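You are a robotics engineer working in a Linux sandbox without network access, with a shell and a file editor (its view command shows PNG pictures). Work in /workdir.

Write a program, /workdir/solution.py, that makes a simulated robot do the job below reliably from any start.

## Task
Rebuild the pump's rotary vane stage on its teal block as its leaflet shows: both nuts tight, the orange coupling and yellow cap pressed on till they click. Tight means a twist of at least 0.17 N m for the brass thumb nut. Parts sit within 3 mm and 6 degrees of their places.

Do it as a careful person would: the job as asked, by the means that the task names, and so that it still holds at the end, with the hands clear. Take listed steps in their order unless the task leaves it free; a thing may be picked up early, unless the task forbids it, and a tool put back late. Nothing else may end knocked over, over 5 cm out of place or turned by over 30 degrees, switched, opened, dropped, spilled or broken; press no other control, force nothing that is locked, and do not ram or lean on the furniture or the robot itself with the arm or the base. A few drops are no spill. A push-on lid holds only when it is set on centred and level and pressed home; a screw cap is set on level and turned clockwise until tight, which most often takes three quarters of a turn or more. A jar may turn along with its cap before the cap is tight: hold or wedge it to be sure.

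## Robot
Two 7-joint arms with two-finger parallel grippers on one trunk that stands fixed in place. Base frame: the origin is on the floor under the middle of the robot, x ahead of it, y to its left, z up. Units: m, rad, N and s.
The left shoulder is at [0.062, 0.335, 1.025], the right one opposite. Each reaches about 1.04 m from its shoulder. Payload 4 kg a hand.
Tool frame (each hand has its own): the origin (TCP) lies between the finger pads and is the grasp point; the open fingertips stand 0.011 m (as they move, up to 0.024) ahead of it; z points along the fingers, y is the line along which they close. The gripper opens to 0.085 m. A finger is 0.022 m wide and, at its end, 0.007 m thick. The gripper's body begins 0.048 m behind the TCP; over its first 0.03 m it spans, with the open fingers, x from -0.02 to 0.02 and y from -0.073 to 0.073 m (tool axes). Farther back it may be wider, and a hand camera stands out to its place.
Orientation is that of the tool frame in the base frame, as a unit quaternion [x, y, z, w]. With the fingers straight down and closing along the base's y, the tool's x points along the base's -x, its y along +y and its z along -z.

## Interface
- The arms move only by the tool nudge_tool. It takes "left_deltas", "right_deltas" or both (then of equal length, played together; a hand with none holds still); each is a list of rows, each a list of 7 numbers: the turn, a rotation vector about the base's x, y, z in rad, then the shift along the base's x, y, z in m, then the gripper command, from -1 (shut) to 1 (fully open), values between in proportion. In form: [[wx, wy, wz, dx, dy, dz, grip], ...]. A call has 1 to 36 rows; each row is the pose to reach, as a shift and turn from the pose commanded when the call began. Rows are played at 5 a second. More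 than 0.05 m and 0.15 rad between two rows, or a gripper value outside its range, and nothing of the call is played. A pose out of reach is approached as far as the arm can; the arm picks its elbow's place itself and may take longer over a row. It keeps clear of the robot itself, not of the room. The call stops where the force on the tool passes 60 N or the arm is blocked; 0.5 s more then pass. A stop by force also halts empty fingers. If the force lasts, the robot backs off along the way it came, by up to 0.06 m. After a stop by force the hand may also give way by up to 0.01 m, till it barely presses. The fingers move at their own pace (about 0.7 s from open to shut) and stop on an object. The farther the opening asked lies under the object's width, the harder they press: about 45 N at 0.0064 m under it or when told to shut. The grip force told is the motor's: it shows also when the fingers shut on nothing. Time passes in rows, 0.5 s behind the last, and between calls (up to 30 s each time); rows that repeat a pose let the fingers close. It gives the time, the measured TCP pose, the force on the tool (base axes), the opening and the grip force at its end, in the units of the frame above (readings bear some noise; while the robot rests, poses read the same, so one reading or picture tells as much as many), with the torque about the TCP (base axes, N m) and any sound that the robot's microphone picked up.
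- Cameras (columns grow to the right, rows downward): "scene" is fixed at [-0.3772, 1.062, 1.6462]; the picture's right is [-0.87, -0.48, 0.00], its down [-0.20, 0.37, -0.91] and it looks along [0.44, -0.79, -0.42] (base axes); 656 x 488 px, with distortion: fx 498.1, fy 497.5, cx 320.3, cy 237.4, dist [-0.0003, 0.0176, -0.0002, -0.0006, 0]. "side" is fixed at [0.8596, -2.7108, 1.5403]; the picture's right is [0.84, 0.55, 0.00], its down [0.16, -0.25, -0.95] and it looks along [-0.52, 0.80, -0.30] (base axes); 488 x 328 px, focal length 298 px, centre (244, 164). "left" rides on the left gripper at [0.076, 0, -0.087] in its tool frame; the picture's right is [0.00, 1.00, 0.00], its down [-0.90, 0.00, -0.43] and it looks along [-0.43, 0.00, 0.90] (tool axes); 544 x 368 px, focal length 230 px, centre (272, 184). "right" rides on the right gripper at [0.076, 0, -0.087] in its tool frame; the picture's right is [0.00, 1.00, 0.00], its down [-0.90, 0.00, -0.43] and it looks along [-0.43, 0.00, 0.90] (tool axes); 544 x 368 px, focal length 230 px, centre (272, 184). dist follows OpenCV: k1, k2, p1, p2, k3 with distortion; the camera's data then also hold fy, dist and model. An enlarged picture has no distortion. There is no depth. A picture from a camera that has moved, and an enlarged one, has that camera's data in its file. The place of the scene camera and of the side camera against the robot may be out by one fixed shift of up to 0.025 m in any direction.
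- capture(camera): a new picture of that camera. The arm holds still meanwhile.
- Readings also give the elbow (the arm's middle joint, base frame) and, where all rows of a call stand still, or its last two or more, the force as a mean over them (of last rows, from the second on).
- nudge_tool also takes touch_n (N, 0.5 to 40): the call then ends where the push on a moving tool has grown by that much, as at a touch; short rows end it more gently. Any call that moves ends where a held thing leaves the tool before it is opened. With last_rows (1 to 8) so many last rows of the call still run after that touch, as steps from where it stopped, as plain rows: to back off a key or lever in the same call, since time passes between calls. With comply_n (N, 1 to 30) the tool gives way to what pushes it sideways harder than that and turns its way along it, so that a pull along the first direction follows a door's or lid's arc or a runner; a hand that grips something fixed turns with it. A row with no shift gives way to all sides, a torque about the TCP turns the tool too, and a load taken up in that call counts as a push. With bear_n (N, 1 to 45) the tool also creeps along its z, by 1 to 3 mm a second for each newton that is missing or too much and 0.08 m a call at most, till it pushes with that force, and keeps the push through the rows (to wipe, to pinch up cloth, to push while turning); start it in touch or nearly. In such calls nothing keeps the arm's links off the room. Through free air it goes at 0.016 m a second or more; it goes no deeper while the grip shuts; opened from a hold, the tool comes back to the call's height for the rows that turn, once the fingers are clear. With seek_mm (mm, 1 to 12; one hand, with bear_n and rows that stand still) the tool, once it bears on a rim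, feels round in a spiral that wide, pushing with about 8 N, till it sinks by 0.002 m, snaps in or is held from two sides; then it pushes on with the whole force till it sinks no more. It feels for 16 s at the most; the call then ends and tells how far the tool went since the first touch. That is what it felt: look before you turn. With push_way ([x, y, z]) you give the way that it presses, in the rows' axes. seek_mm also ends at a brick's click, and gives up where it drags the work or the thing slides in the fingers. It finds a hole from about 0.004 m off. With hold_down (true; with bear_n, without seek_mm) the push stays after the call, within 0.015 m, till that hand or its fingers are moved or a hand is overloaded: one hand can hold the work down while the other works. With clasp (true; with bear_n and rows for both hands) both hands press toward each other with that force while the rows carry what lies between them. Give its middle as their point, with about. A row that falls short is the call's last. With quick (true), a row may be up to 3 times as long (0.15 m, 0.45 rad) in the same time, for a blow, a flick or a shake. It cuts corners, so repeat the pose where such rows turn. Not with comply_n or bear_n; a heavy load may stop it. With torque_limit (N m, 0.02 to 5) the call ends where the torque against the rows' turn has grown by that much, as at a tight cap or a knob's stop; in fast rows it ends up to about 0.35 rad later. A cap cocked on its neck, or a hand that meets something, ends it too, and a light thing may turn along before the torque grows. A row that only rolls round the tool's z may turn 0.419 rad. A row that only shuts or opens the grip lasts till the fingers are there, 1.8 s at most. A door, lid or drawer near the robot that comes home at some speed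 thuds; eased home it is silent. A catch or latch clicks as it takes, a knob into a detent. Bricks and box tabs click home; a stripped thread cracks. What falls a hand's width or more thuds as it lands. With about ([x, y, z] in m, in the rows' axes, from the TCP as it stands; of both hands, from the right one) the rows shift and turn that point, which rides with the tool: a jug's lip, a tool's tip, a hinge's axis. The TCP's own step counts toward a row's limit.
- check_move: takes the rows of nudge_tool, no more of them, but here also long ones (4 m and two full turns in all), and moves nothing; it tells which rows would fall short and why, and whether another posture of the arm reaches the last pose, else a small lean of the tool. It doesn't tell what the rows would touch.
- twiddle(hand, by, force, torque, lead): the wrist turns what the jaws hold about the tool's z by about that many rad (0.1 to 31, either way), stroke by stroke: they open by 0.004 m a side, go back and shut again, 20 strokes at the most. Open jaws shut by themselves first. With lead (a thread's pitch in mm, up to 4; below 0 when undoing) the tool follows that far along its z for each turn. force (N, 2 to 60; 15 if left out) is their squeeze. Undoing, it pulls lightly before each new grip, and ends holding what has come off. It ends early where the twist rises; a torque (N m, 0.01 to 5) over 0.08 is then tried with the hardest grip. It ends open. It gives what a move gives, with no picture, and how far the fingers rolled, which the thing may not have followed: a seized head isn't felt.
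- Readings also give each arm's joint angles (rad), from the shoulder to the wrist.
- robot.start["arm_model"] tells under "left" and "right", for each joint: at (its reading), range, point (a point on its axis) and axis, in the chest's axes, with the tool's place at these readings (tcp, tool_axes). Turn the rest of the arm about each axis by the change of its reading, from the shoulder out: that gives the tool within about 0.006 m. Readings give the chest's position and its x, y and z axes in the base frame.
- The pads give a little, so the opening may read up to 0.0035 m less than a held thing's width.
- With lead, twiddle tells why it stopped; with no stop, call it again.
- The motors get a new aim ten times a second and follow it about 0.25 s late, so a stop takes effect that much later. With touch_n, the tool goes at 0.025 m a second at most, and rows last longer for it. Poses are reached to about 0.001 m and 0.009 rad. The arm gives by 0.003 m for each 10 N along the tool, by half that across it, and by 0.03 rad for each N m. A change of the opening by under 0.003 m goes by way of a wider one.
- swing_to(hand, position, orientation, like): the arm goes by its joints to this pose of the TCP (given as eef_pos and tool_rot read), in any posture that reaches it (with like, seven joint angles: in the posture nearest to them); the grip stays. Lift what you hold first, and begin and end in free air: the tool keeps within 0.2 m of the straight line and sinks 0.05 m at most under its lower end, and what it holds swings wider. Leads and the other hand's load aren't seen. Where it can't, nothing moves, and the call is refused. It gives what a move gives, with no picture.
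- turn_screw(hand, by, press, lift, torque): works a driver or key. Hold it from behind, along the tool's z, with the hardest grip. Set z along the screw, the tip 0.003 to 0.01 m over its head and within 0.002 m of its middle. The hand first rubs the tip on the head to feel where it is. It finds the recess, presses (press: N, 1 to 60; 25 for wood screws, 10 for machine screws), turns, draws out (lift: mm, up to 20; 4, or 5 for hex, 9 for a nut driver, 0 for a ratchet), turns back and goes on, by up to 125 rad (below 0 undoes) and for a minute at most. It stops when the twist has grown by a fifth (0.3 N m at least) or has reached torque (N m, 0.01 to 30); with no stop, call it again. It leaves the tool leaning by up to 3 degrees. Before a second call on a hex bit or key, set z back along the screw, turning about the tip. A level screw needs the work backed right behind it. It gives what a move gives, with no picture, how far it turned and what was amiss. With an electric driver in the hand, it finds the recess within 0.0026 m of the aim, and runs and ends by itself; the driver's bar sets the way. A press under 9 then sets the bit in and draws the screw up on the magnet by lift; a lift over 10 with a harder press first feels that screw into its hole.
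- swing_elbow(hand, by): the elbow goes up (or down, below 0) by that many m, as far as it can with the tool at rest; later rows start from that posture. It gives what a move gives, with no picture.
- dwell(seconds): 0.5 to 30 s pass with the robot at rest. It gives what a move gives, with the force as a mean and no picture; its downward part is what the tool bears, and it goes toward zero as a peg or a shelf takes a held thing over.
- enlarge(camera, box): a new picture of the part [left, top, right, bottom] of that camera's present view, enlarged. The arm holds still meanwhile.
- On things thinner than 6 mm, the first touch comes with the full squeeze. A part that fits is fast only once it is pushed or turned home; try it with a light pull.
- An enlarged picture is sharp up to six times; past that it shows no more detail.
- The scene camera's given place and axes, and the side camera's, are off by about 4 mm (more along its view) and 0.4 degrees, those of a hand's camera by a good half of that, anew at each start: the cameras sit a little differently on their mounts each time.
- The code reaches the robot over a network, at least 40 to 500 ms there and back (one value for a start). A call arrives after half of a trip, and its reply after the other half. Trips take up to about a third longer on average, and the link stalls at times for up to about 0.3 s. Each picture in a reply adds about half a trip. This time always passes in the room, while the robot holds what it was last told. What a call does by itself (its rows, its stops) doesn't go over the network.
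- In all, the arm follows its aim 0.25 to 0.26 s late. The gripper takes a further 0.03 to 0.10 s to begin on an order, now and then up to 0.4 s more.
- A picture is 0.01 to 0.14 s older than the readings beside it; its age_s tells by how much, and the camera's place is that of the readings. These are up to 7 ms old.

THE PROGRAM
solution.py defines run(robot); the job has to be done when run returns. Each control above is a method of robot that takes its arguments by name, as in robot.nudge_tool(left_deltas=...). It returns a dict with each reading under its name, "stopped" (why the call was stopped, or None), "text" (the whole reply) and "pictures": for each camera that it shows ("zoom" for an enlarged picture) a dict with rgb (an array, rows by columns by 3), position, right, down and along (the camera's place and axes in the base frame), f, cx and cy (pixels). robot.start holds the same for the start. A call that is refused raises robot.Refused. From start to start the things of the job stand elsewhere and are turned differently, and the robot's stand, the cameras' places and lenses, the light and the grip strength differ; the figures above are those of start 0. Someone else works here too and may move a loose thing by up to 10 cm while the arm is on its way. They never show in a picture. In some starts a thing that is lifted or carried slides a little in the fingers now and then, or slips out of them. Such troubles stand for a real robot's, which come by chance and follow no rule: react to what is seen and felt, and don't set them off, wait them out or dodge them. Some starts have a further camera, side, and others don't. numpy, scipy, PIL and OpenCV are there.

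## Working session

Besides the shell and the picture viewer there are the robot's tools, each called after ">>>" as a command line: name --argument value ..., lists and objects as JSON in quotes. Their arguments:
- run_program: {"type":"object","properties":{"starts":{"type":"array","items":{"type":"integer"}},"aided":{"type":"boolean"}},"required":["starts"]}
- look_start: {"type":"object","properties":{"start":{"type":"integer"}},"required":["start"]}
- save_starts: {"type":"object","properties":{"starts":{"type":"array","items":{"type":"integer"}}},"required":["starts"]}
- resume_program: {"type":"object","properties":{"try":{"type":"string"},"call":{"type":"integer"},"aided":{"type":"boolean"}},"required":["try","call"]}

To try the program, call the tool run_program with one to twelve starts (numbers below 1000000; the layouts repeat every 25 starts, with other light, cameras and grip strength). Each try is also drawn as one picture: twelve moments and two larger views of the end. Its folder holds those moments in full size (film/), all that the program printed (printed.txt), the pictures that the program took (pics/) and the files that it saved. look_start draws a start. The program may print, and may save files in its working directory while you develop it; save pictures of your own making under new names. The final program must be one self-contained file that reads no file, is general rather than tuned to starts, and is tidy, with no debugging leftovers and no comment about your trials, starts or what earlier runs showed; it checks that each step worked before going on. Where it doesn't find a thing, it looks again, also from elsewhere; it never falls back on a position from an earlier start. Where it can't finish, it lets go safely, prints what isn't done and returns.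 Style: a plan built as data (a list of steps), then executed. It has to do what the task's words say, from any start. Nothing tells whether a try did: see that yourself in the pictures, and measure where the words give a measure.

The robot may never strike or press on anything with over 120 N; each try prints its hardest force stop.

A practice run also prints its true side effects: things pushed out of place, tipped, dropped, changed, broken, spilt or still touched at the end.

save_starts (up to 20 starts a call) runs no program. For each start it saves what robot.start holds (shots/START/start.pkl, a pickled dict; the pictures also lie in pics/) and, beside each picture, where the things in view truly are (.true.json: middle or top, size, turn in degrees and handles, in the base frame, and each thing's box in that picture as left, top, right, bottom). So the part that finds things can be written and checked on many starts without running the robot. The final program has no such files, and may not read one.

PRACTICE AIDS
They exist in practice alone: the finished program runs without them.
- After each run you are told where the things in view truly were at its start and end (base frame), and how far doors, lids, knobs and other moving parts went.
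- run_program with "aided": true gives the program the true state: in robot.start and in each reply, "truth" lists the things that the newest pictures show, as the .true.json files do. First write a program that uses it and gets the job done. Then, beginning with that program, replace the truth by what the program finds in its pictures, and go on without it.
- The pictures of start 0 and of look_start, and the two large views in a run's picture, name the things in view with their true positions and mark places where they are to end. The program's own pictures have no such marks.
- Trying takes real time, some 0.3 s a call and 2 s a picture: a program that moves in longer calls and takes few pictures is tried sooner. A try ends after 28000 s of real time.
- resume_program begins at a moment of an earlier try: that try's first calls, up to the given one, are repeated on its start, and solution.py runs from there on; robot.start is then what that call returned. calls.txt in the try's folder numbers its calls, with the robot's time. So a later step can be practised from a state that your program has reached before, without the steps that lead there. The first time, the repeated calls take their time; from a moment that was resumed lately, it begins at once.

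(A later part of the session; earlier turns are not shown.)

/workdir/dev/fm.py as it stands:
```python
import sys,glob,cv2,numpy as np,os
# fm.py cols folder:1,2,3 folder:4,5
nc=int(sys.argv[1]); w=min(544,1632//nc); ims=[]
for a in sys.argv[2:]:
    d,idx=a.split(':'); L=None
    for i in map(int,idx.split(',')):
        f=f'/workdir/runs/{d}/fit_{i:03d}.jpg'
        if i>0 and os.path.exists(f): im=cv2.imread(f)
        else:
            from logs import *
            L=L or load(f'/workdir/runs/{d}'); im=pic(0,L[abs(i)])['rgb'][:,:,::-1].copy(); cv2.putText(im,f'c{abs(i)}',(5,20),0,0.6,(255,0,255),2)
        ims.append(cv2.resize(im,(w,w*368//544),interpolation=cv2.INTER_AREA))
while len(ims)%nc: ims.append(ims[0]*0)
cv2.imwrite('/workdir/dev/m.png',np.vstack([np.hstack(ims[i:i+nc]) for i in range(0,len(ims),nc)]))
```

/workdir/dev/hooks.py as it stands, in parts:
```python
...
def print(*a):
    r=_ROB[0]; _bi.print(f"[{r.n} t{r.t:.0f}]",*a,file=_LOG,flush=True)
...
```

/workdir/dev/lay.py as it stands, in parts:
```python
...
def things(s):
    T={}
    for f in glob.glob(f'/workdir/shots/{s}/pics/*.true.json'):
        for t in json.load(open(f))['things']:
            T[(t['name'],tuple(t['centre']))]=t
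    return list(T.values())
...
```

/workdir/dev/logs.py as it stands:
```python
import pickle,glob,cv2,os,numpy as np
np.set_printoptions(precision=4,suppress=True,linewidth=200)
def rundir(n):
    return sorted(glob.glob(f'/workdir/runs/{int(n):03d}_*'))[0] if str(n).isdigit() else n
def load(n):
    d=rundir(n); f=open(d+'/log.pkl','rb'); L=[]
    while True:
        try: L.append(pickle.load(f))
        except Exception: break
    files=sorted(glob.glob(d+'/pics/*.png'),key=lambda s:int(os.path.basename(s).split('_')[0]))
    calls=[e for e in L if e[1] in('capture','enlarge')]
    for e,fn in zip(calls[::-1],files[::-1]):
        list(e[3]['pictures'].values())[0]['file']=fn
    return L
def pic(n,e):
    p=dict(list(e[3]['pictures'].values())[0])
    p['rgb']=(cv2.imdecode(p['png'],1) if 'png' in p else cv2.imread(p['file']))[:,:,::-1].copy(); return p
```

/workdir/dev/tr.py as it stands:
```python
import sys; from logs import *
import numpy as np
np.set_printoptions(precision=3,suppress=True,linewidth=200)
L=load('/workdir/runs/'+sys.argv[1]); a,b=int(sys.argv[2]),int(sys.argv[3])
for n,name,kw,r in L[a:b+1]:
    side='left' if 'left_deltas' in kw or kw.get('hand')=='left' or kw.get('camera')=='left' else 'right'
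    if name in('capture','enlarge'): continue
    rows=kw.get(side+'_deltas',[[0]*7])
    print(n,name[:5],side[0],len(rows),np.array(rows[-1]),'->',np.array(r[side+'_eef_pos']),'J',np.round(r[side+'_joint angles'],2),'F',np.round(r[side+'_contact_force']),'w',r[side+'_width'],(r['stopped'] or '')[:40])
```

View /workdir/runs/013_start1/film.png

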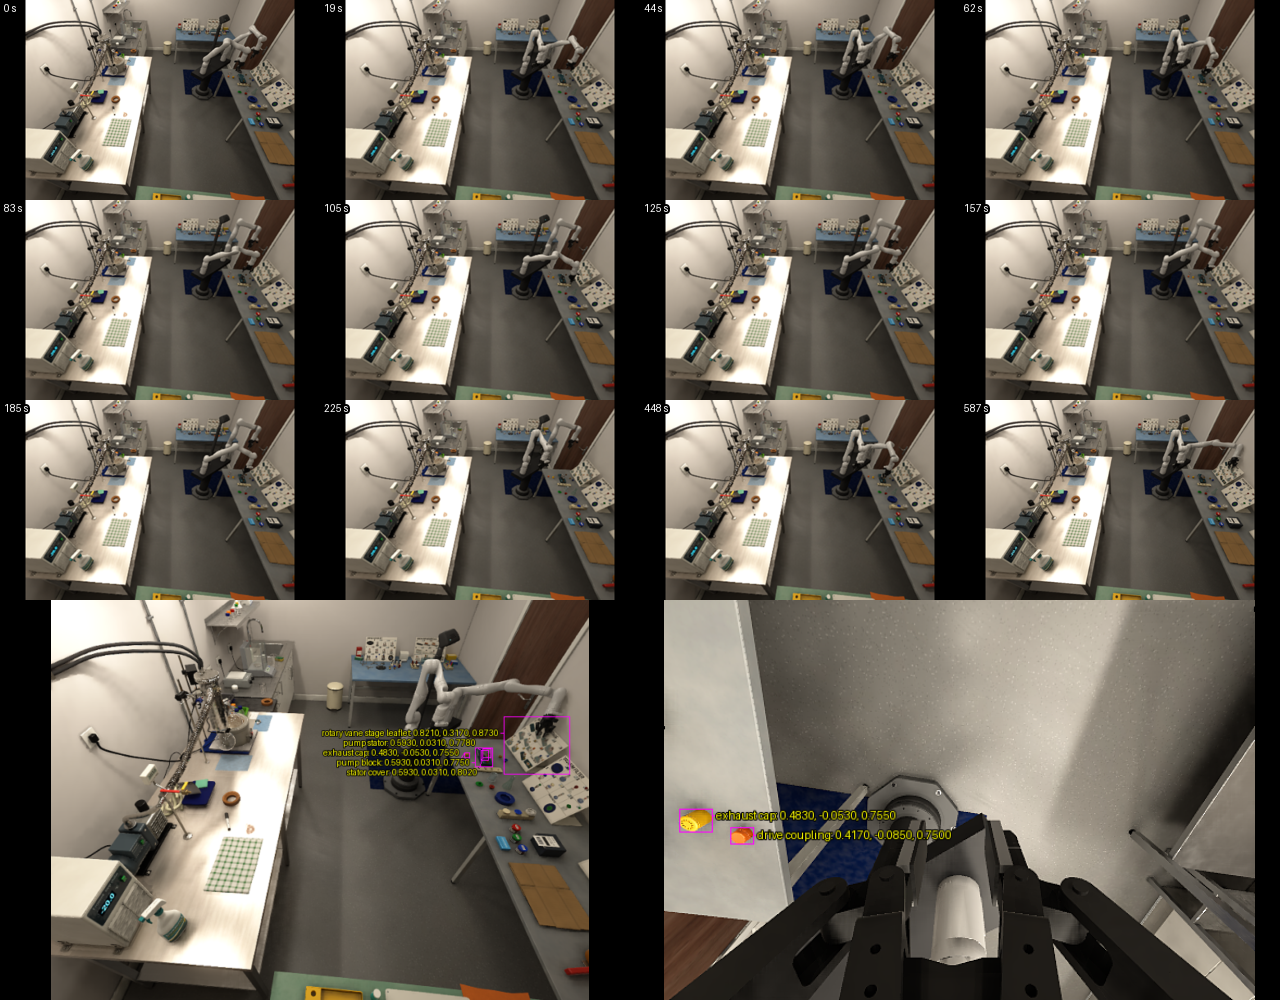

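```bash
cd /workdir; grep "judge" runs/013_start1/dev.txt | head -40 | cut -c1-120;  grep "judge thumb" runs/013_start4/dev.txt | cut -c1-120; cat dev/lay.py; cd dev; python - <<'E'
from lay import things
import numpy as np
for s in range(25):
    try: T=things(s)
    except Exception as e: print(s,e); continue
    b=[t for t in T if t['name']=='pump block'][0]; L=[t for t in T if 'leaflet' in t['name']]
    if s==1: print(L)
    P=np.array([t['centre'][:2] for t in T if t['name'] in('pump stator','slotted rotor','stator cover','inlet strainer','exhaust poppet','brass thumb nut','drive coupling','exhaust cap')])
    for l in L:
        a=np.radians(l['yaw']); n=np.array([-np.sin(a),np.cos(a)]); c=np.array(l['centre'][:2]); n*=np.sign(n@c); u=np.array([n[1],-n[0]])
        print(s,np.round(b['centre'][:2],2),np.round(c,2),round(l['yaw']),'block n,u',np.round([(c-b['centre'][:2])@n,(c-b['centre'][:2])@u],2),'parts n',np.round(((c-P)@n).min(),2),np.round(((c-P)@n).max(),2),'u',np.round(((P-b['centre'][:2])@u).min(),2),np.round(((P-b['centre'][:2])@u).max(),2))
E
```

```text
[6 t14]     judge block 0.97 [593.3   31.9  740.51] yaw -50.6 tilt 0.0
[19 t32]     judge block 0.89 [592.82  31.92 740.77] yaw -50.7 tilt 0.0
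[20 t32]     judge rotor stand 0.96 [694.82 -98.65 740.19] yaw 132.3 tilt 0.0
[21 t32]     judge stator 0.97 [455.59 209.21 740.8 ] yaw 154.3 tilt 0.0
[22 t32]     judge cover 0.88 [372.83  44.56 740.9 ] yaw -67.6 tilt 0.0
[23 t32]     judge rotor 0.12 [ 633.27 -148.69  746.83] yaw 173.3 tilt 0.0
[24 t32]     judge rotor 0.86 [749.95 -49.22 745.2 ] yaw 132.1 tilt 0.0
[25 t32]     judge cap 1.00 [483.16 -52.1  739.53] yaw 0.0 tilt 0.0
[26 t32]     judge strainer 0.90 [734.21 117.29 739.29] yaw 0.0 tilt 0.0
[27 t32]     judge coupling 0.99 [416.5  -84.16 740.74] yaw 0.0 tilt 0.0
[28 t32]     judge vane 0.84 [ 676.51 -115.47  758.02] yaw 131.2 tilt 0.0
[29 t32]     judge vane 0.00 [ 676.38 -115.6   758.21] yaw 130.6 tilt 0.0
[30 t32]     judge vane 0.92 [711.07 -83.93 758.11] yaw 132.5 tilt 0.0
[31 t32]     judge thumb nut 0.58 [648.73 -34.68 775.23] yaw 0.0 tilt 0.0
[32 t32]     judge thumb nut 0.82 [586.84 196.71 740.39] yaw 0.0 tilt 0.0
[33 t32]     judge thumb nut 0.57 [648.74 -34.66 775.17] yaw 0.0 tilt 0.0
[34 t32]     judge thumb nut 0.79 [870.41 398.38 740.26] yaw 0.0 tilt 0.0
[35 t32]     judge poppet 0.98 [ 640.3  -148.56  746.63] yaw 132.3 tilt 0.0
[30 t34]     judge thumb nut 0.79 [897.41 325.95 740.21] yaw 0.0 tilt 0.0
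[31 t34]     judge thumb nut 0.62 [665.5  -11.42 775.17] yaw 0.0 tilt 0.0
[32 t34]     judge thumb nut 0.95 [546.81 -86.19 739.98] yaw 0.0 tilt 0.0
[66 t80]     judge thumb nut 0.00 [891.25 332.61 740.08] yaw 0.0 tilt 0.0
[67 t80]     judge thumb nut 0.90 [546.27 -85.73 739.72] yaw 0.0 tilt 0.0
[68 t80]     judge thumb nut 0.00 [546.28 -85.58 739.97] yaw 0.0 tilt 0.0
[69 t80]     judge thumb nut 0.95 [458.45  50.77 740.16] yaw 0.0 tilt 0.0
[233 t316]     judge thumb nut 0.99 [458.91  50.29 740.55] yaw 0.0 tilt 0.0
[235 t316]     judge thumb nut 0.51 [667.85 -13.84 775.74] yaw 0.0 tilt 0.0
[236 t316]     judge thumb nut 0.78 [880.04 344.35 739.86] yaw 0.0 tilt 0.0
import json,pickle,glob,numpy as np,cv2
def things(s):
    T={}
    for f in glob.glob(f'/workdir/shots/{s}/pics/*.true.json'):
        for t in json.load(open(f))['things']:
            T[(t['name'],tuple(t['centre']))]=t
    return list(T.values())
if __name__=='__main__':
  for s in range(25):
    st=pickle.load(open(f'shots/{s}/start.pkl','rb'))
    print('==',s,st['left_eef_pos'],st['right_eef_pos'],st['left_tool_rot'],st['chest position'],list(st['pictures']),st['pictures']['left']['f'],st['pictures']['left']['rgb'].shape)
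    print('   '+'; '.join(f"{t['name'].split()[-1]} {t['centre'][0]:.2f},{t['centre'][1]:.2f},{t['foot_top_z'][0]:.3f} {t['yaw']:.0f}" for t in sorted(things(s),key=lambda t:t['name'])))
0 [0.71 0.12] [0.89 0.4 ] -48 block n,u [ 0.32 -0.09] parts n 0.16 0.52 u -0.32 0.13
[{'name': 'rotary vane stage leaflet', 'centre': [0.797, 0.264, 0.873], 'size': [0.42, 0.193, 0.265], 'yaw': -47.0, 'tilt': 0, 'foot_top_z': [0.74, 1.005], 'box': [151, 175, 379, 368]}]
1 [0.59 0.03] [0.8  0.26] -47 block n,u [ 0.31 -0.03] parts n 0.15 0.52 u -0.22 0.17
2 [0.56 0.16] [0.81 0.32] -48 block n,u [0.29 0.04] parts n 0.15 0.54 u -0.14 0.2
4 [0.6  0.04] [0.82 0.22] -47 block n,u [0.28 0.02] parts n 0.16 0.48 u -0.23 0.21
5 [ 0.54 -0.28] [ 0.8  -0.27] -87 block n,u [0.26 0.  ] parts n 0.2 0.52 u -0.24 0.23
6 [0.62 0.17] [0.76 0.41] -52 block n,u [ 0.26 -0.1 ] parts n 0.15 0.5 u -0.25 0.16
7 [0.61 0.18] [0.81 0.31] -43 block n,u [0.23 0.05] parts n 0.18 0.51 u -0.23 0.18
8 [0.6  0.22] [0.84 0.37] -42 block n,u [0.27 0.07] parts n 0.2 0.52 u -0.19 0.28
9 [0.58 0.08] [0.8  0.31] -43 block n,u [0.31 0.01] parts n 0.17 0.51 u -0.14 0.25
11 [0.63 0.21] [0.76 0.41] -48 block n,u [ 0.23 -0.06] parts n 0.18 0.5 u -0.24 0.24
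13 [0.58 0.2 ] [0.75 0.42] -49 block n,u [ 0.27 -0.05] parts n 0.2 0.44 u -0.2 0.3
16 [0.51 0.21] [0.77 0.42] -43 block n,u [0.34 0.05] parts n 0.2 0.52 u -0.18 0.29
18 [0.63 0.16] [0.75 0.42] -43 block n,u [ 0.27 -0.08] parts n 0.19 0.48 u -0.21 0.22
20 [0.58 0.1 ] [0.8  0.32] -48 block n,u [ 0.31 -0.02] parts n 0.17 0.49 u -0.2 0.21
22 [ 0.64 -0.01] [0.84 0.28] -43 block n,u [ 0.35 -0.06] parts n 0.21 0.51 u -0.27 0.2
23 [0.57 0.17] [0.77 0.41] -49 block n,u [ 0.3  -0.05] parts n 0.16 0.45 u -0.25 0.17
```

```bash
cd /workdir/dev; python fm.py 3 013_start1:-18,34,32 013_start4:30,31,236
```

```text
(no output)
```

View /workdir/dev/m.png

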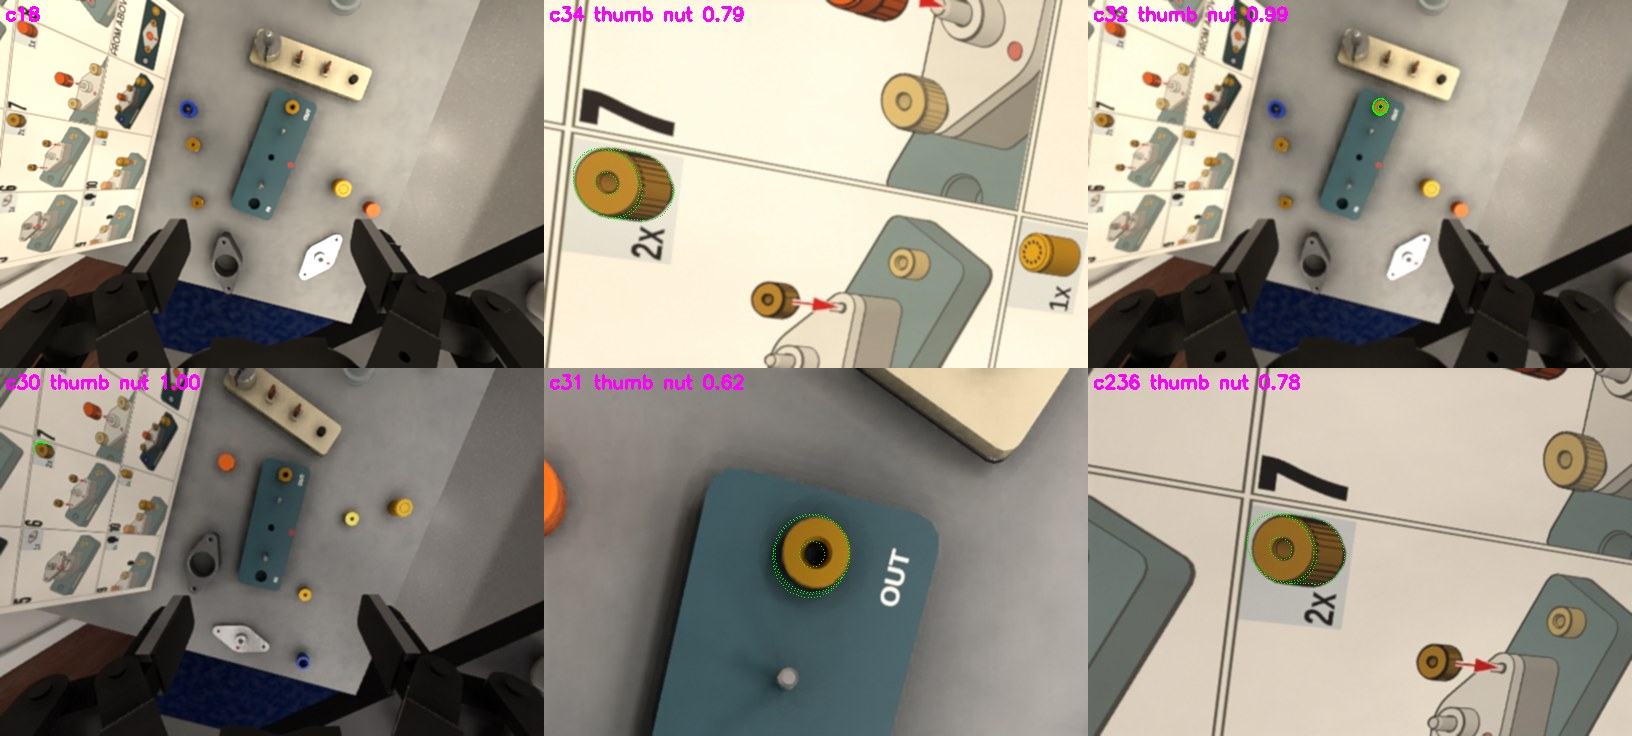

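```bash
cd /workdir; cat > dev/w.sh <<'E'
#!/bin/bash
# w.sh run from to [width]
awk -v a=$2 -v b=$3 '{n=substr($1,2)+0} n>=a && n<=b' /workdir/runs/$1/dev.txt | sed 's/  */ /g; s/\[ /[/g; s/ \]/]/g' | cut -c1-${4:-150}
E
chmod +x dev/w.sh; dev/w.sh 013_start2 90 157 | grep -v judge; echo; grep -h "twiddle" runs/013_start[123]/dev.txt | cut -c1-230 | head -14
```

```text
[90 t145] INSPECT rotor [-0.32 -0.14 -0.76] yaw -0.8 tilt 0.3 q=0.85
[90 t145] Done: rotor into the stator
[90 t145] CHOOSE vane ('left', 'twist 145 lean 16') 0.0s
[93 t156] fit vane [0.55 0.03 -0.09] [0. 0. -2.09] q=0.91 z=757.1
[94 t160] feel 5 True [0.32 -0.53 -1.22] [0. -0.9 0.1]
[95 t160] fit vane [0.2 -0.37 -0.03] [0. 0. 1.49] q=0.91 z=757.1
[96 t162] feel 5 True [0.09 0.02 -1.26] [-0.5 0.2 0.5]
[97 t164] feel 5 True [-0.21 -0.18 -1.68] [0. 0. -0.1]
[99 t165] fit vane [0.09 -0.07 0.] [0. 0. -0.43] q=0.59 z=757.1
[99 t165] TAKEN vane 0.0048 [-0.22 0. 0.78] yaw -0.0 tilt 0.1
[100 t168] feel 12 True [0.26 -0.89 -0.66] [-1.3 -0.3 -1.6]
[103 t176] HOLD False [-0.6 0. 0.48] [-0. -1.04 -0.] q=0.84 0.0048
[104 t176] HOLD True [-0.11 -0. 0.11] [0. -0.23 -0.] q=0.80 0.0048
[105 t176] fit block [-0.14 -0.08 -0.04] [0. 0. 0.06] q=0.88 z=740.1
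[107 t180] fit block [0.12 0.14 -0.19] [0. 0. 0.02] q=0.88 z=739.9
[110 t183] HOLD False [5.39 0. -4.83] [-0. 24.42 0.] q=0.86 0.0048
[110 t183] the vane cannot be lined up with its place as it is held
[111 t187] feel 12 True [1.96 0.03 0.08] [0. -0.7 0.1]
[113 t191] HOLD True [-0.1 -0. 0.05] [0. 0.04 -0.] q=0.69 0.0048
[114 t197] feel 3 True [-0.15 1.54 -0.11] [0.3 0.1 1.1]
[115 t197] HOLD True [0.13 0. -0.35] [-0. -0.33 0.] q=0.85 0.0048
[116 t201] feel 3 False [0.46 1.78 5.22] [0.7 0.3 1.]
[118 t204] CHOOSE vane ('left', 'twist -89 lean 0') 0.1s
[120 t208] fit vane [2.45 5.12 -0.32] [0. 0. -0.42] q=0.93 z=742.5
[122 t210] fit vane [0.29 0.05 -0.65] [0. 0. 0.08] q=0.92 z=741.8
[124 t214] feel 5 True [-0.87 0.97 -0.33] [0.2 0.9 -1.1]
[126 t215] fit vane [-1.19 -0.85 0.01] [0. 0. 1.33] q=0.53 z=741.8
[126 t215] TAKEN vane 0.0052 [1.59 -0. 0.52] yaw 0.0 tilt 0.4
[127 t218] feel 12 True [-0.5 0.84 -0.49] [-0.7 1. -0.7]
[129 t222] HOLD True [0.31 -0. -0.19] [0. 0.84 0.] q=0.50 0.0049
[130 t222] fit block [0.08 -0.03 0.13] [0. 0. 0.01] q=0.91 z=740.1
[132 t225] fit block [0.08 -0.03 0.23] [0. 0. -0.01] q=0.89 z=740.3
[135 t228] HOLD False [7.49 0. 1.33] [-0. 23.28 0.] q=0.88 0.0049
[136 t228] HOLD True [-0.13 0. 0.16] [-0. -0.1 0.] q=0.88 0.0049
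[137 t228] fit block [-0.07 -0.02 -0.02] [0. 0. 0.03] q=0.88 z=740.3
[139 t232] fit block [-0.03 -0.03 -0.5] [0. 0. -0.08] q=0.80 z=739.8
[142 t235] HOLD True [-0.04 -0. -0.04] [0. -0.01 -0.] q=0.67 0.0049
[144 t239] feel 5 False [1.69 -1.32 9.6] [2.4 -2.5 -0.3]
[145 t241] feel 7 False [2.09 -1.52 9.3] [2. -1. -0.3]
[146 t241] HOLD False [5.64 0. 8.17] [-0. -19.29 0.] q=0.45 0.0049
[146 t241] the vane stopped 8 mm short
[147 t244] feel 12 True [1.36 -1.23 1.03] [0.8 -0.8 0.5]
[147 t244] the vane cannot be lined up with its place as it is held
[148 t247] feel 12 True [1.66 -1.13 0.35] [0. 0.5 -0.4]
[151 t256] feel 3 True [0.88 -0.38 0.22] [-0.1 0.1 0.4]
[153 t260] feel 3 True [1.57 0.34 0.88] [-0.1 0.5 0.]
[155 t263] CHOOSE vane ('left', 'twist -28 lean 0') 0.0s
[157 t266] fit vane [-4.49 8.1 -0.04] [0. 0. -0.] q=0.25 z=738.4
[157 t266] the vane does not show where it was

[206 t311]     CALL twiddle  ['fingers rolled: 15.533', 'strokes: 6'] [622.3   -5.48 833.78] [-0.5  0.6  0.6]
[209 t384]     CALL twiddle  ['fingers rolled: 15.708', 'strokes: 6'] [622.7   -6.48 831.88] [ 1.   0.3 -0.1]
[212 t448]     CALL twiddle  ['fingers rolled: 12.566', 'strokes: 5'] [623.3   -6.78 829.98] [-0.2 -0.3  1.2]
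[215 t511]     CALL twiddle  ['fingers rolled: 12.566', 'strokes: 5'] [623.2   -6.38 830.68] [-0.2  0.2  0.3]
[218 t569]     CALL twiddle  ['fingers rolled: 7.295', 'strokes: 5', 'stopped: the twist at the wrist rose to the torque asked for'] [622.6   -5.98 831.08] [ 0.3 -0.6  1. ]
[531 t1066]     CALL twiddle  ['fingers rolled: 15.882', 'strokes: 6'] [589.54 120.14 835.19] [-0.3  0.1  0. ]
[534 t1139]     CALL twiddle  ['fingers rolled: 15.708', 'strokes: 6'] [590.04 120.04 829.69] [0.6 0.3 0.2]
[537 t1205]     CALL twiddle  ['fingers rolled: 9.425', 'strokes: 7'] [588.84 120.04 827.59] [ 0.2 -0.4 -0.5]
[540 t1272]     CALL twiddle  ['fingers rolled: 7.767', 'strokes: 6'] [589.54 120.04 830.89] [ 0.4 -0.1  0.1]
[543 t1348]     CALL twiddle  ['fingers rolled: 9.128', 'strokes: 9'] [589.44 120.44 829.59] [-0.8  0.3 -0.3]
[558 t1441]     CALL twiddle  ['fingers rolled: 16.755', 'strokes: 6'] [590.91 119.91 830.14] [-0.3 -0.2 -0.2]
[561 t1481]     CALL twiddle  ['fingers rolled: 3.613', 'strokes: 4', 'stopped: the twist at the wrist rose to the torque asked for'] [589.21 119.71 829.44] [0.  0.  0.5]
[603 t1615]     CALL twiddle  ['fingers rolled: 16.057', 'strokes: 6'] [528.16 193.54 834.29] [ 0.  -0.7 -0.1]
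[606 t1687]     CALL twiddle  ['fingers rolled: 15.708', 'strokes: 6'] [528.96 193.14 831.79] [ 0.7  0.  -0.1]
```

```bash
cd /workdir/dev; python fm.py 4 013_start2:99,104,110,115,120,126,129,135,142,146,-152,157
```

```text
(no output)
```

View /workdir/dev/m.png

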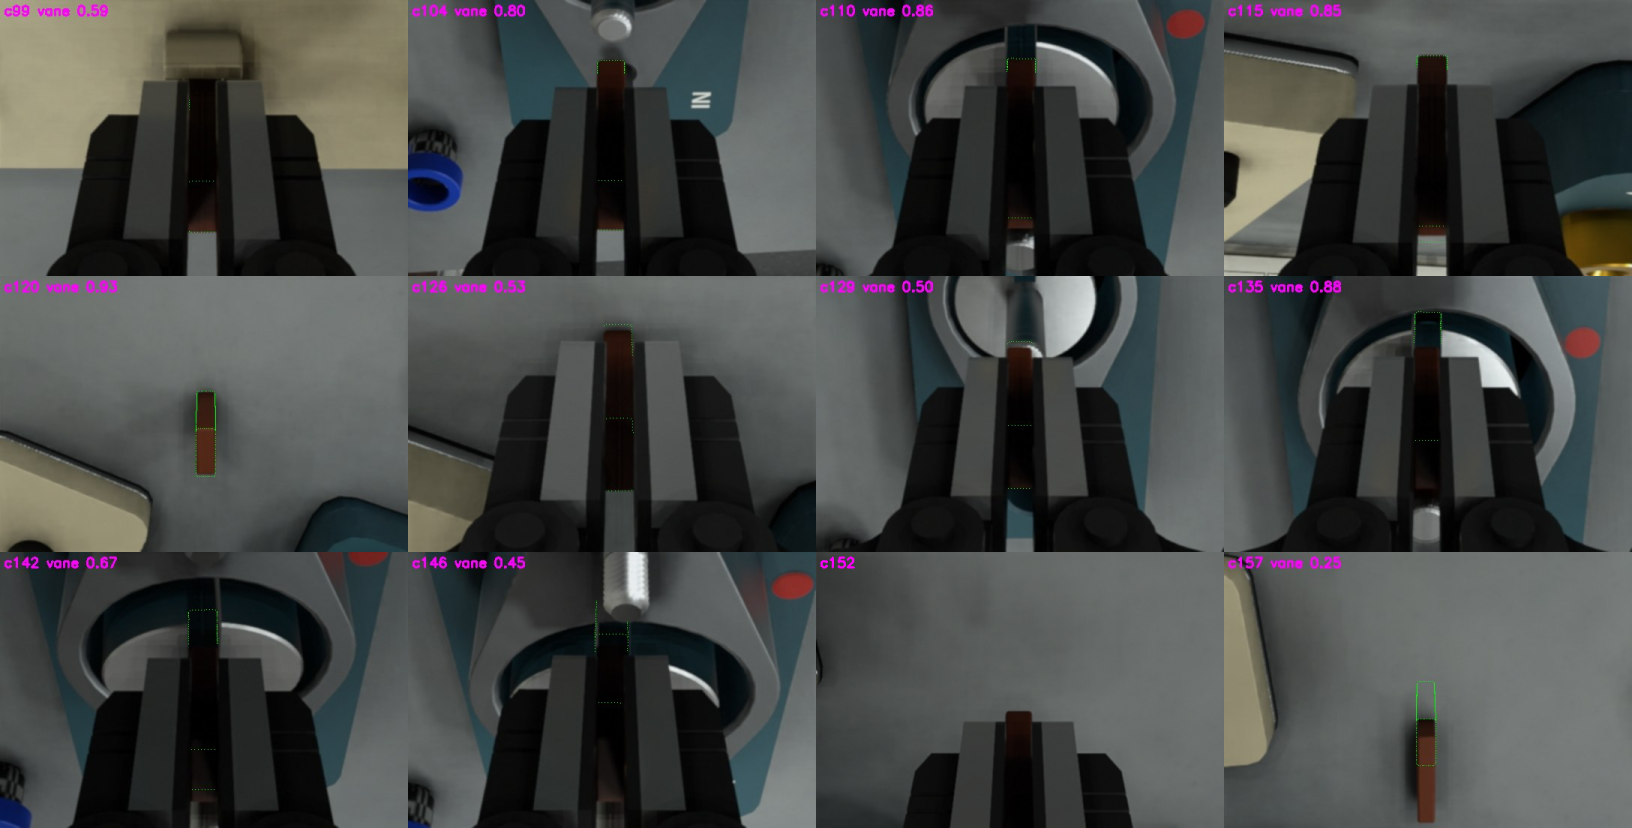

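```bash
cd /workdir; for s in 012_start4 012_start13 013_start0 013_start1 013_start3 013_start4 013_start6; do echo == $s; dev/w.sh $s 0 999 | awk '/TAKEN/{t=$4} /HOLD False/{print t, $0}'; done; cd dev; python tr.py 013_start4 44 47 | cut -c1-110;  python tr.py 013_start4 216 219| cut -c1-110; python tr.py 013_start6 146 149| cut -c1-110;  python tr.py 013_start6 470 473| cut -c1-110; python - <<'E'
from logs import *
for r,cs in (('013_start4',(47,219)),('013_start6',(149,473))):
    L=load('/workdir/runs/'+r)
    for c in cs: print(L[c-1][3]['t'],L[c][3]['t'],L[c][3]['stopped'],L[c][3].get('heard'),L[c][3]['left_width'],L[c][3]['right_width'])
E
```

```text
== 012_start4
vane [132 t199] HOLD False [-0.82 0. 0.21] [-0. -1.6 0.] q=0.70 0.0048
== 012_start13
coupling [254 t663] HOLD False [0.13 -0.03 -0.63] [0.07 -0.7 0.] q=0.85 0.0262
poppet [314 t738] HOLD False [-0.63 0.03 0.57] [0.03 -0.6 0.] q=0.67 0.0147
== 013_start0
rotor [82 t98] HOLD False [3.24 0. 11.77] [0.07 11.88 -1.42] q=0.54 0.0095
rotor [83 t98] HOLD False [-10.46 0.14 2.02] [0.04 -11.86 -0.63] q=0.83 0.0095
thumb [240 t461] HOLD False [-0.4 0.02 0.81] [-0.01 -0.08 -0.] q=0.93 0.0233
== 013_start1
stator [46 t60] HOLD False [0.27 -0.02 -0.42] [0.06 0.35 0.02] q=0.94 0.0581
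rotor [83 t108] HOLD False [0.39 0.05 0.94] [0.03 0.97 -0.15] q=0.88 0.0101
vane [123 t157] HOLD False [-1.25 0. 1.21] [-0. -0.37 0.] q=0.74 0.0049
== 013_start3
rotor [77 t101] HOLD False [1.65 -0.44 -2.56] [-0. -0.32 1.6] q=0.85 0.01
vane [104 t136] HOLD False [-3.74 0. 5.05] [-0. 2.15 0.] q=0.73 0.0049
poppet [302 t733] HOLD False [-0.35 -0.12 0.64] [0.03 0.52 -0.] q=0.76 0.0148
cap [333 t767] HOLD False [0.2 -0.1 -1.75] [0.1 0. -0.] q=0.93 0.0292
== 013_start4
vane [132 t180] HOLD False [-7.75 -0. 1.08] [-0. -11.92 0.] q=1.00 0.0049
== 013_start6
stator [51 t90] HOLD False [-2.05 -0. 3.56] [-0.02 -0.02 1.05] q=0.99 0.0581
vane [99 t158] HOLD False [-1.16 -0. 0.86] [0. 1.41 0.] q=0.90 0.005
vane [106 t164] HOLD False [-2.82 0. 6.79] [-0. 2.6 -0.] q=0.88 0.005
vane [109 t172] HOLD False [0.98 -0. -3.28] [0. -3.41 0.] q=0.94 0.005
vane [280 t442] HOLD False [-2.83 -0. 4.] [0. 2.1 -0.01] q=0.94 0.0051
coupling [414 t985] HOLD False [-0.24 -0.01 -2.45] [-0.03 0.17 0.] q=0.90 0.0255
44 nudge l 1 [ 0.  0.  0.  0.  0.  0. -1.] -> [0.601 0.188 0.766] J [-0.05  0.84 -0.33  1.68  0.16  0.43  0.57
46 nudge l 5 [ 0.     0.     0.     0.     0.     0.022 -1.   ] -> [0.601 0.189 0.788] J [-0.06  0.8  -0.34  1
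47 nudge l 13 [ 0.004  0.004  0.123 -0.001 -0.142  0.104 -1.   ] -> [0.6   0.176 0.892] J [-0.07  0.64 -0.4   
216 nudge l 1 [ 0.  0.  0.  0.  0.  0. -1.] -> [ 0.547 -0.087  0.77 ] J [ 0.74  1.05  0.08  1.02 -0.08  1.07 -
218 nudge l 5 [ 0.     0.     0.     0.     0.     0.022 -1.   ] -> [ 0.549 -0.087  0.792] J [ 0.74  1.03  0.0
219 nudge l 16 [ 0.004  0.004 -0.988  0.089  0.1    0.09  -1.   ] -> [0.638 0.012 0.881] J [ 0.46  1.01 -0.11 
146 nudge l 1 [ 0.  0.  0.  0.  0.  0. -1.] -> [0.439 0.119 0.776] J [ 0.73  0.7   0.32  1.9  -0.37  0.6   0.3
148 nudge l 5 [ 0.     0.     0.     0.     0.     0.022 -1.   ] -> [0.44  0.119 0.797] J [ 0.74  0.65  0.35  
149 nudge l 20 [-0.002 -0.007  1.492  0.194  0.067  0.091 -1.   ] -> [0.537 0.154 0.889] J [ 0.7   0.67  0.59 
470 nudge l 1 [ 0.  0.  0.  0.  0.  0. -1.] -> [0.456 0.337 0.782] J [ 0.    0.62  0.03  2.01 -0.03  0.51  0.0
472 nudge l 5 [ 0.     0.     0.     0.     0.     0.022 -1.   ] -> [0.456 0.337 0.804] J [ 0.    0.57  0.03  
473 nudge l 16 [ 0.002  0.005  0.433  0.216 -0.092  0.09  -1.   ] -> [0.572 0.289 0.893] J [ 0.13  0.63  0.09 
68.2 70.5 stopped in row 9 (left hand): the held thing left the tool; the commanded pose is now the measured one None 0.0 0.0852
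302.0 306.2 stopped in row 16 (left hand): the held thing left the tool; the commanded pose is now the measured one None 0.0 0.0852
237.4 241.0 stopped in row 14 (left hand): the held thing left the tool; the commanded pose is now the measured one thud 0.0 0.0852
1063.2 1066.4 stopped in row 13 (left hand): the held thing left the tool; the commanded pose is now the measured one thud 0.0 0.0852
```

```bash
cd /workdir; dev/w.sh 013_start6 40 53 | grep -v feel;  dev/w.sh 013_start6 88 110 | grep -v "feel\|block"; dev/w.sh 013_start3 68 78 | grep -v "feel\|block"; dev/w.sh 013_start3 99 112 | grep -v "feel\|block"; cat > dev/hp.py <<'E'
# hold pictures in a common virtual camera: hp.py zoom run:c,c run:c,c
import sys; from logs import *
z=float(sys.argv[1]); ims=[]
for a in sys.argv[2:]:
    d,idx=a.split(':'); L=load('/workdir/runs/'+d)
    for i in map(int,idx.split(',')):
        p=pic(0,L[i]); s=z*230/p['f']; W,H=270,368
        M=np.array([[s,0,W/2-s*p['cx']],[0,s,H/2-0.16*z*230-s*p['cy']]])
        im=cv2.warpAffine(p['rgb'][:,:,::-1],M,(W,H)); im=(255*(im/255.)**0.6).astype(np.uint8)
        for y in range(0,H,46): im[y,::6]=(0,255,255)
        cv2.putText(im,f'{d[9:]} c{i}',(5,20),0,0.6,(255,0,255),2); ims.append(im)
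while len(ims)%6: ims.append(ims[0]*0)
cv2.imwrite('/workdir/dev/m.png',np.vstack([np.hstack(ims[i:i+6]) for i in range(0,len(ims),6)]))
E
```

```text
[41 t72] fit stator [-0.16 0.05 0.45] [0. 0. 0.04] q=0.97 z=737.6
[43 t76] fit stator [-0.01 -0.32 0.79] [0. 0. -0.05] q=0.98 z=738.4
[47 t82] fit stator [-0.07 -0.1 0.31] [0. 0. 0.] q=0.95 z=738.7
[47 t82] TAKEN stator 0.0581 [-0.11 0.02 0.47] yaw -0.3 tilt 0.1
[51 t90] HOLD False [-2.05 -0. 3.56] [-0.02 -0.02 1.05] q=0.99 0.0581
[52 t90] HOLD True [-0.34 -0.05 0.38] [0.09 -0.24 0.1] q=0.99 0.0581
[53 t90] fit block [-0.37 -0.22 -0.08] [0. 0. 0.08] q=0.91 z=739.5
[89 t142] fit vane [2.1 -5.77 -0.01] [0. 0. 7.7] q=0.83 z=758.1
[91 t145] fit vane [-2.28 4.29 -0.02] [0. 0. -4.72] q=0.90 z=758.1
[95 t150] fit vane [-0.54 -0.27 0.01] [0. 0. -0.07] q=0.82 z=758.1
[95 t150] TAKEN vane 0.005 [-0.25 0. -1.28] yaw -0.0 tilt 0.2
[99 t158] HOLD False [-1.16 -0. 0.86] [0. 1.41 0.] q=0.90 0.005
[100 t158] HOLD True [0.05 -0. -0.1] [0. 0. 0.] q=0.91 0.005
[106 t164] HOLD False [-2.82 0. 6.79] [-0. 2.6 -0.] q=0.88 0.005
[106 t164] the vane cannot be lined up with its place as it is held
[109 t172] HOLD False [0.98 -0. -3.28] [0. -3.41 0.] q=0.94 0.005
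[68 t90] fit rotor [-0.13 -0.74 -0.37] [0. 0. -0.06] q=0.94 z=744.8
[70 t92] fit rotor [-0.68 -0.06 -1.53] [0. 0. 0.25] q=0.93 z=743.3
[74 t96] fit rotor [0.76 -1.14 0.04] [0. 0. 1.81] q=0.79 z=743.3
[74 t96] TAKEN rotor 0.01 [-0.41 0.41 -0.86] yaw 1.9 tilt 0.4
[77 t101] HOLD False [1.65 -0.44 -2.56] [-0. -0.32 1.6] q=0.85 0.01
[78 t101] HOLD True [0.16 -0.05 -0.21] [-0.1 0.06 0.68] q=0.88 0.01
[101 t131] fit vane [0. -0.45 0.] [0. 0. -0.1] q=0.62 z=758.8
[101 t131] TAKEN vane 0.0049 [-0.79 0. -1.07] yaw -0.0 tilt 0.1
[104 t136] HOLD False [-3.74 0. 5.05] [-0. 2.15 0.] q=0.73 0.0049
[105 t136] HOLD True [0.07 0. -0.13] [-0. -0.12 0.] q=0.81 0.0049
[111 t141] HOLD True [0.04 -0. 0.02] [0. -0.03 -0.] q=0.69 0.0049
```

```bash
cd /workdir/dev; python hp.py 3.6 013_start6:47,52,95,100,106,109 013_start3:101,104,111 013_start0:79,82,83
```

```text
(no output)
```

View /workdir/dev/m.png

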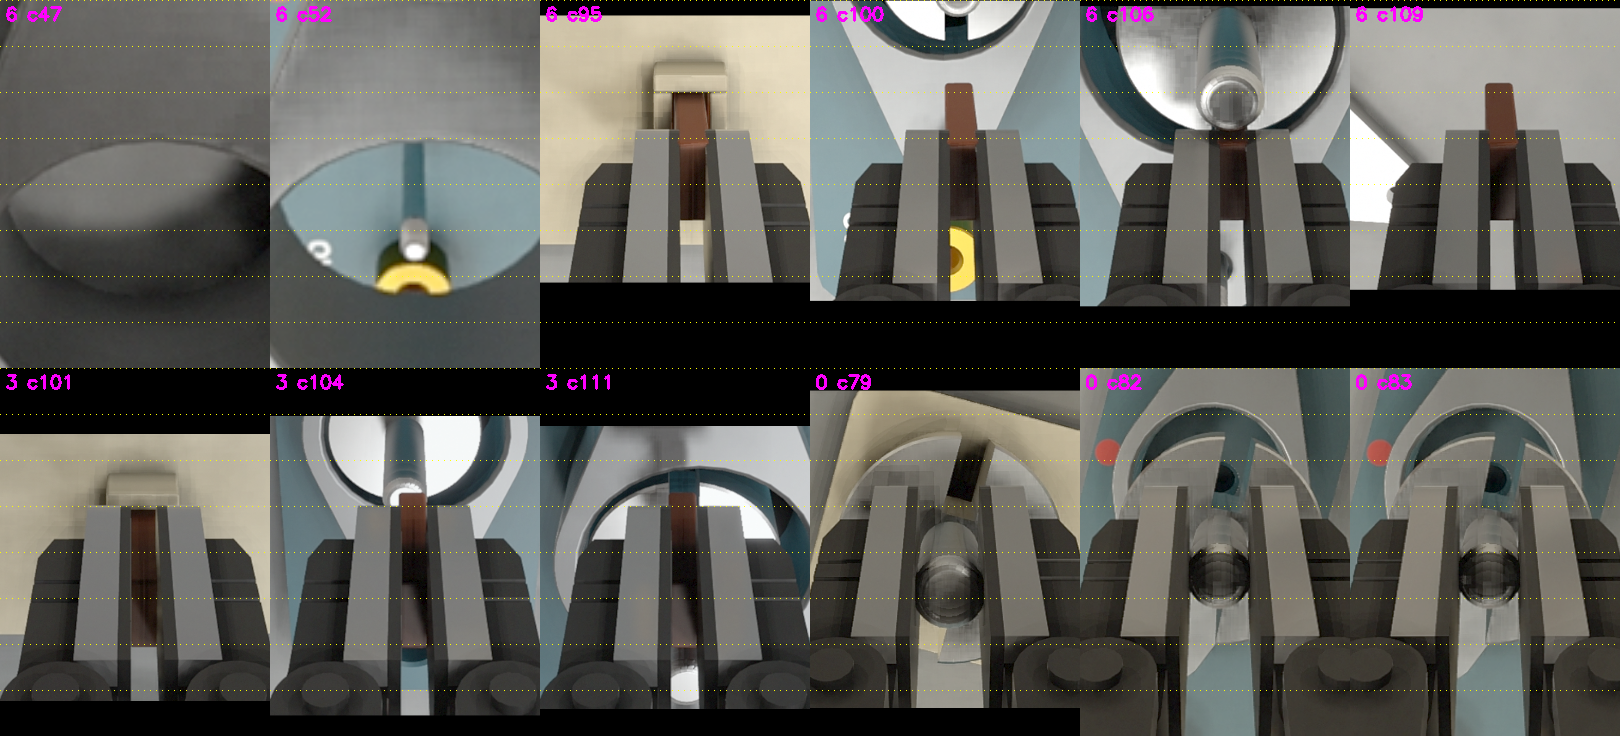

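```bash
cd /workdir; cp solution.py old/sol013.py; dev/w.sh 013_start6 149 303 | grep "vane" | grep -v "fit vane" | cut -c1-110
```

```text
[149 t241] the vane has slipped out of the fingers
[152 t244] INSPECT vane None q=0.67
[155 t250] INSPECT vane None q=0.52
[170 t257] judge vane 0.74 [611.14 158.99 789.08] yaw 53.5 tilt 0.0
[174 t276] judge vane 0.36 [619.56 156.35 788.38] yaw 54.6 tilt 0.0
[174 t276] judge vane 0.39 [623.7 152.69 789.57] yaw 55.1 tilt 0.0
[174 t276] judge vane 0.68 [628.08 171.01 795.72] yaw -124.6 tilt 90.0
[174 t276] EXAMINE vane None
[174 t276] no vane shows from anywhere
[177 t280] INSPECT vane None q=0.54
[180 t286] INSPECT vane None q=0.72
[193 t290] judge vane 0.45 [583.07 638.2 746.01] yaw -93.0 tilt 90.0
[194 t290] judge vane 0.76 [611.75 158.77 789.16] yaw 54.5 tilt 0.0
[198 t309] judge vane 0.36 [619.86 156. 788.71] yaw 54.6 tilt 0.0
[198 t309] judge vane 0.37 [623.81 152.37 789.46] yaw 54.7 tilt 0.0
[198 t309] judge vane 0.00 [613.87 148.16 796.25] yaw 58.9 tilt 90.0
[198 t309] EXAMINE vane None
[198 t309] no vane shows from anywhere
[201 t313] INSPECT vane None q=0.56
[204 t320] INSPECT vane None q=0.62
[218 t324] judge vane 0.46 [583.03 637.52 746.04] yaw -93.0 tilt 90.0
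[219 t324] judge vane 0.60 [610.78 158.95 791.04] yaw 54.9 tilt 0.0
[223 t343] judge vane 0.43 [625.24 153.01 782.81] yaw 50.6 tilt 12.9
[223 t343] judge vane 0.60 [618.35 152.39 780.53] yaw 55.4 tilt 0.0
[223 t343] judge vane 0.00 [611.37 153.38 788.13] yaw 55.0 tilt 90.0
[223 t343] EXAMINE vane [616.7 159.98 765.37] yaw 52.8 tilt 2.9
[223 t343] CHOOSE vane None 0.1s
[223 t343] CHOOSE vane None 0.1s
[223 t343] CHOOSE vane None 0.1s
[223 t343] CHOOSE vane None 0.1s
[223 t343] the vane lies where no hand gets at it
[226 t349] INSPECT vane None q=0.61
[229 t356] INSPECT vane None q=0.59
[242 t362] judge vane 0.00 [717.13 71.83 758.11] yaw 119.4 tilt 0.0
[243 t362] judge vane 0.00 [765.1 95.71 758.28] yaw 117.8 tilt 0.0
[244 t362] judge vane 0.52 [806.21 422.03 739.58] yaw 78.2 tilt 0.0
[245 t362] judge vane 0.17 [907.37 447.46 742.51] yaw -8.4 tilt 90.0
[248 t376] judge vane 0.00 [724.5 65.82 758.18] yaw 119.0 tilt 0.0
[249 t376] judge vane 0.00 [763.3 87.35 758.31] yaw 119.9 tilt 0.0
[250 t376] judge vane 0.49 [779.61 481.53 742.37] yaw -177.0 tilt 90.0
[253 t385] judge vane 0.46 [557.68 604.67 739.43] yaw 80.7 tilt 0.0
[254 t385] judge vane 0.50 [551.66 600.12 742.43] yaw 167.9 tilt 90.0
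[255 t385] judge vane 0.61 [573.65 18.28 752.6] yaw -72.0 tilt 90.0
[256 t385] judge vane 0.37 [554.8 612.03 742.03] yaw 170.5 tilt 90.0
[259 t395] judge vane 0.00 [722.9 76.58 757.99] yaw 118.7 tilt 0.0
[260 t395] judge vane 0.00 [762.32 98.5 758.09] yaw 119.4 tilt 0.0
[261 t395] judge vane 0.45 [557.17 26.37 752.16] yaw 57.4 tilt 90.0
[264 t405] judge vane 0.92 [469.1 130.61 738.44] yaw 164.2 tilt 0.0
[269 t418] judge vane 0.99 [469.03 132.18 737.51] yaw 163.2 tilt 0.0
[269 t418] judge vane 0.98 [469.03 132.18 737.49] yaw 163.2 tilt 0.0
[269 t418] judge vane 0.50 [467.71 125.83 741.05] yaw 171.9 tilt 90.0
[269 t418] judge vane 0.35 [476.7 136.9 744.98] yaw 162.7 tilt 90.0
[269 t418] EXAMINE vane [468.91 131.34 739.34] yaw 164.4 tilt 0.2
[269 t418] CHOOSE vane ('left', 'twist 10 lean 0') 0.1s
[277 t436] TAKEN vane 0.0051 [-1.16 0. 0.55] yaw -0.0 tilt 0.1
[294 t460] INSPECT vane [-1.04 0. 2.43] yaw 1.7 tilt 0.1 q=0.63
[297 t466] INSPECT vane None q=0.54
[300 t471] INSPECT vane [-2.54 -0.34 3.9] yaw 0.6 tilt 0.1 q=0.69
[300 t471] CHOOSE vane None 0.1s
[300 t471] the vane is on its place, but does not sit right
[303 t475] INSPECT vane [1.6 -0.05 0.86] yaw 1.7 tilt 0.0 q=0.80
[303 t475] Done: second vane into its slot
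```

```bash
cd /workdir; dev/w.sh 013_start6 109 148 | grep "CHOOSE\|TAKEN\|INSP\|Done"; cd dev; python fm.py 3 013_start6:139,-152,-155,-170,-172,-174,-157,-297,-303
```

```text
[114 t185] CHOOSE vane ('left', 'twist -44 lean 8') 0.0s
[122 t197] TAKEN vane 0.0051 [0.8 0. -0.16] yaw -0.0 tilt 0.1
[139 t222] INSPECT vane [-1.67 0.05 -0.75] yaw -1.7 tilt 0.0 q=0.98
[139 t222] Done: first vane into its slot
[139 t222] CHOOSE vane ('left', 'twist -1 lean 0') 0.0s
[147 t235] TAKEN vane 0.005 [0.56 -0. 0.3] yaw -0.0 tilt 0.2
```

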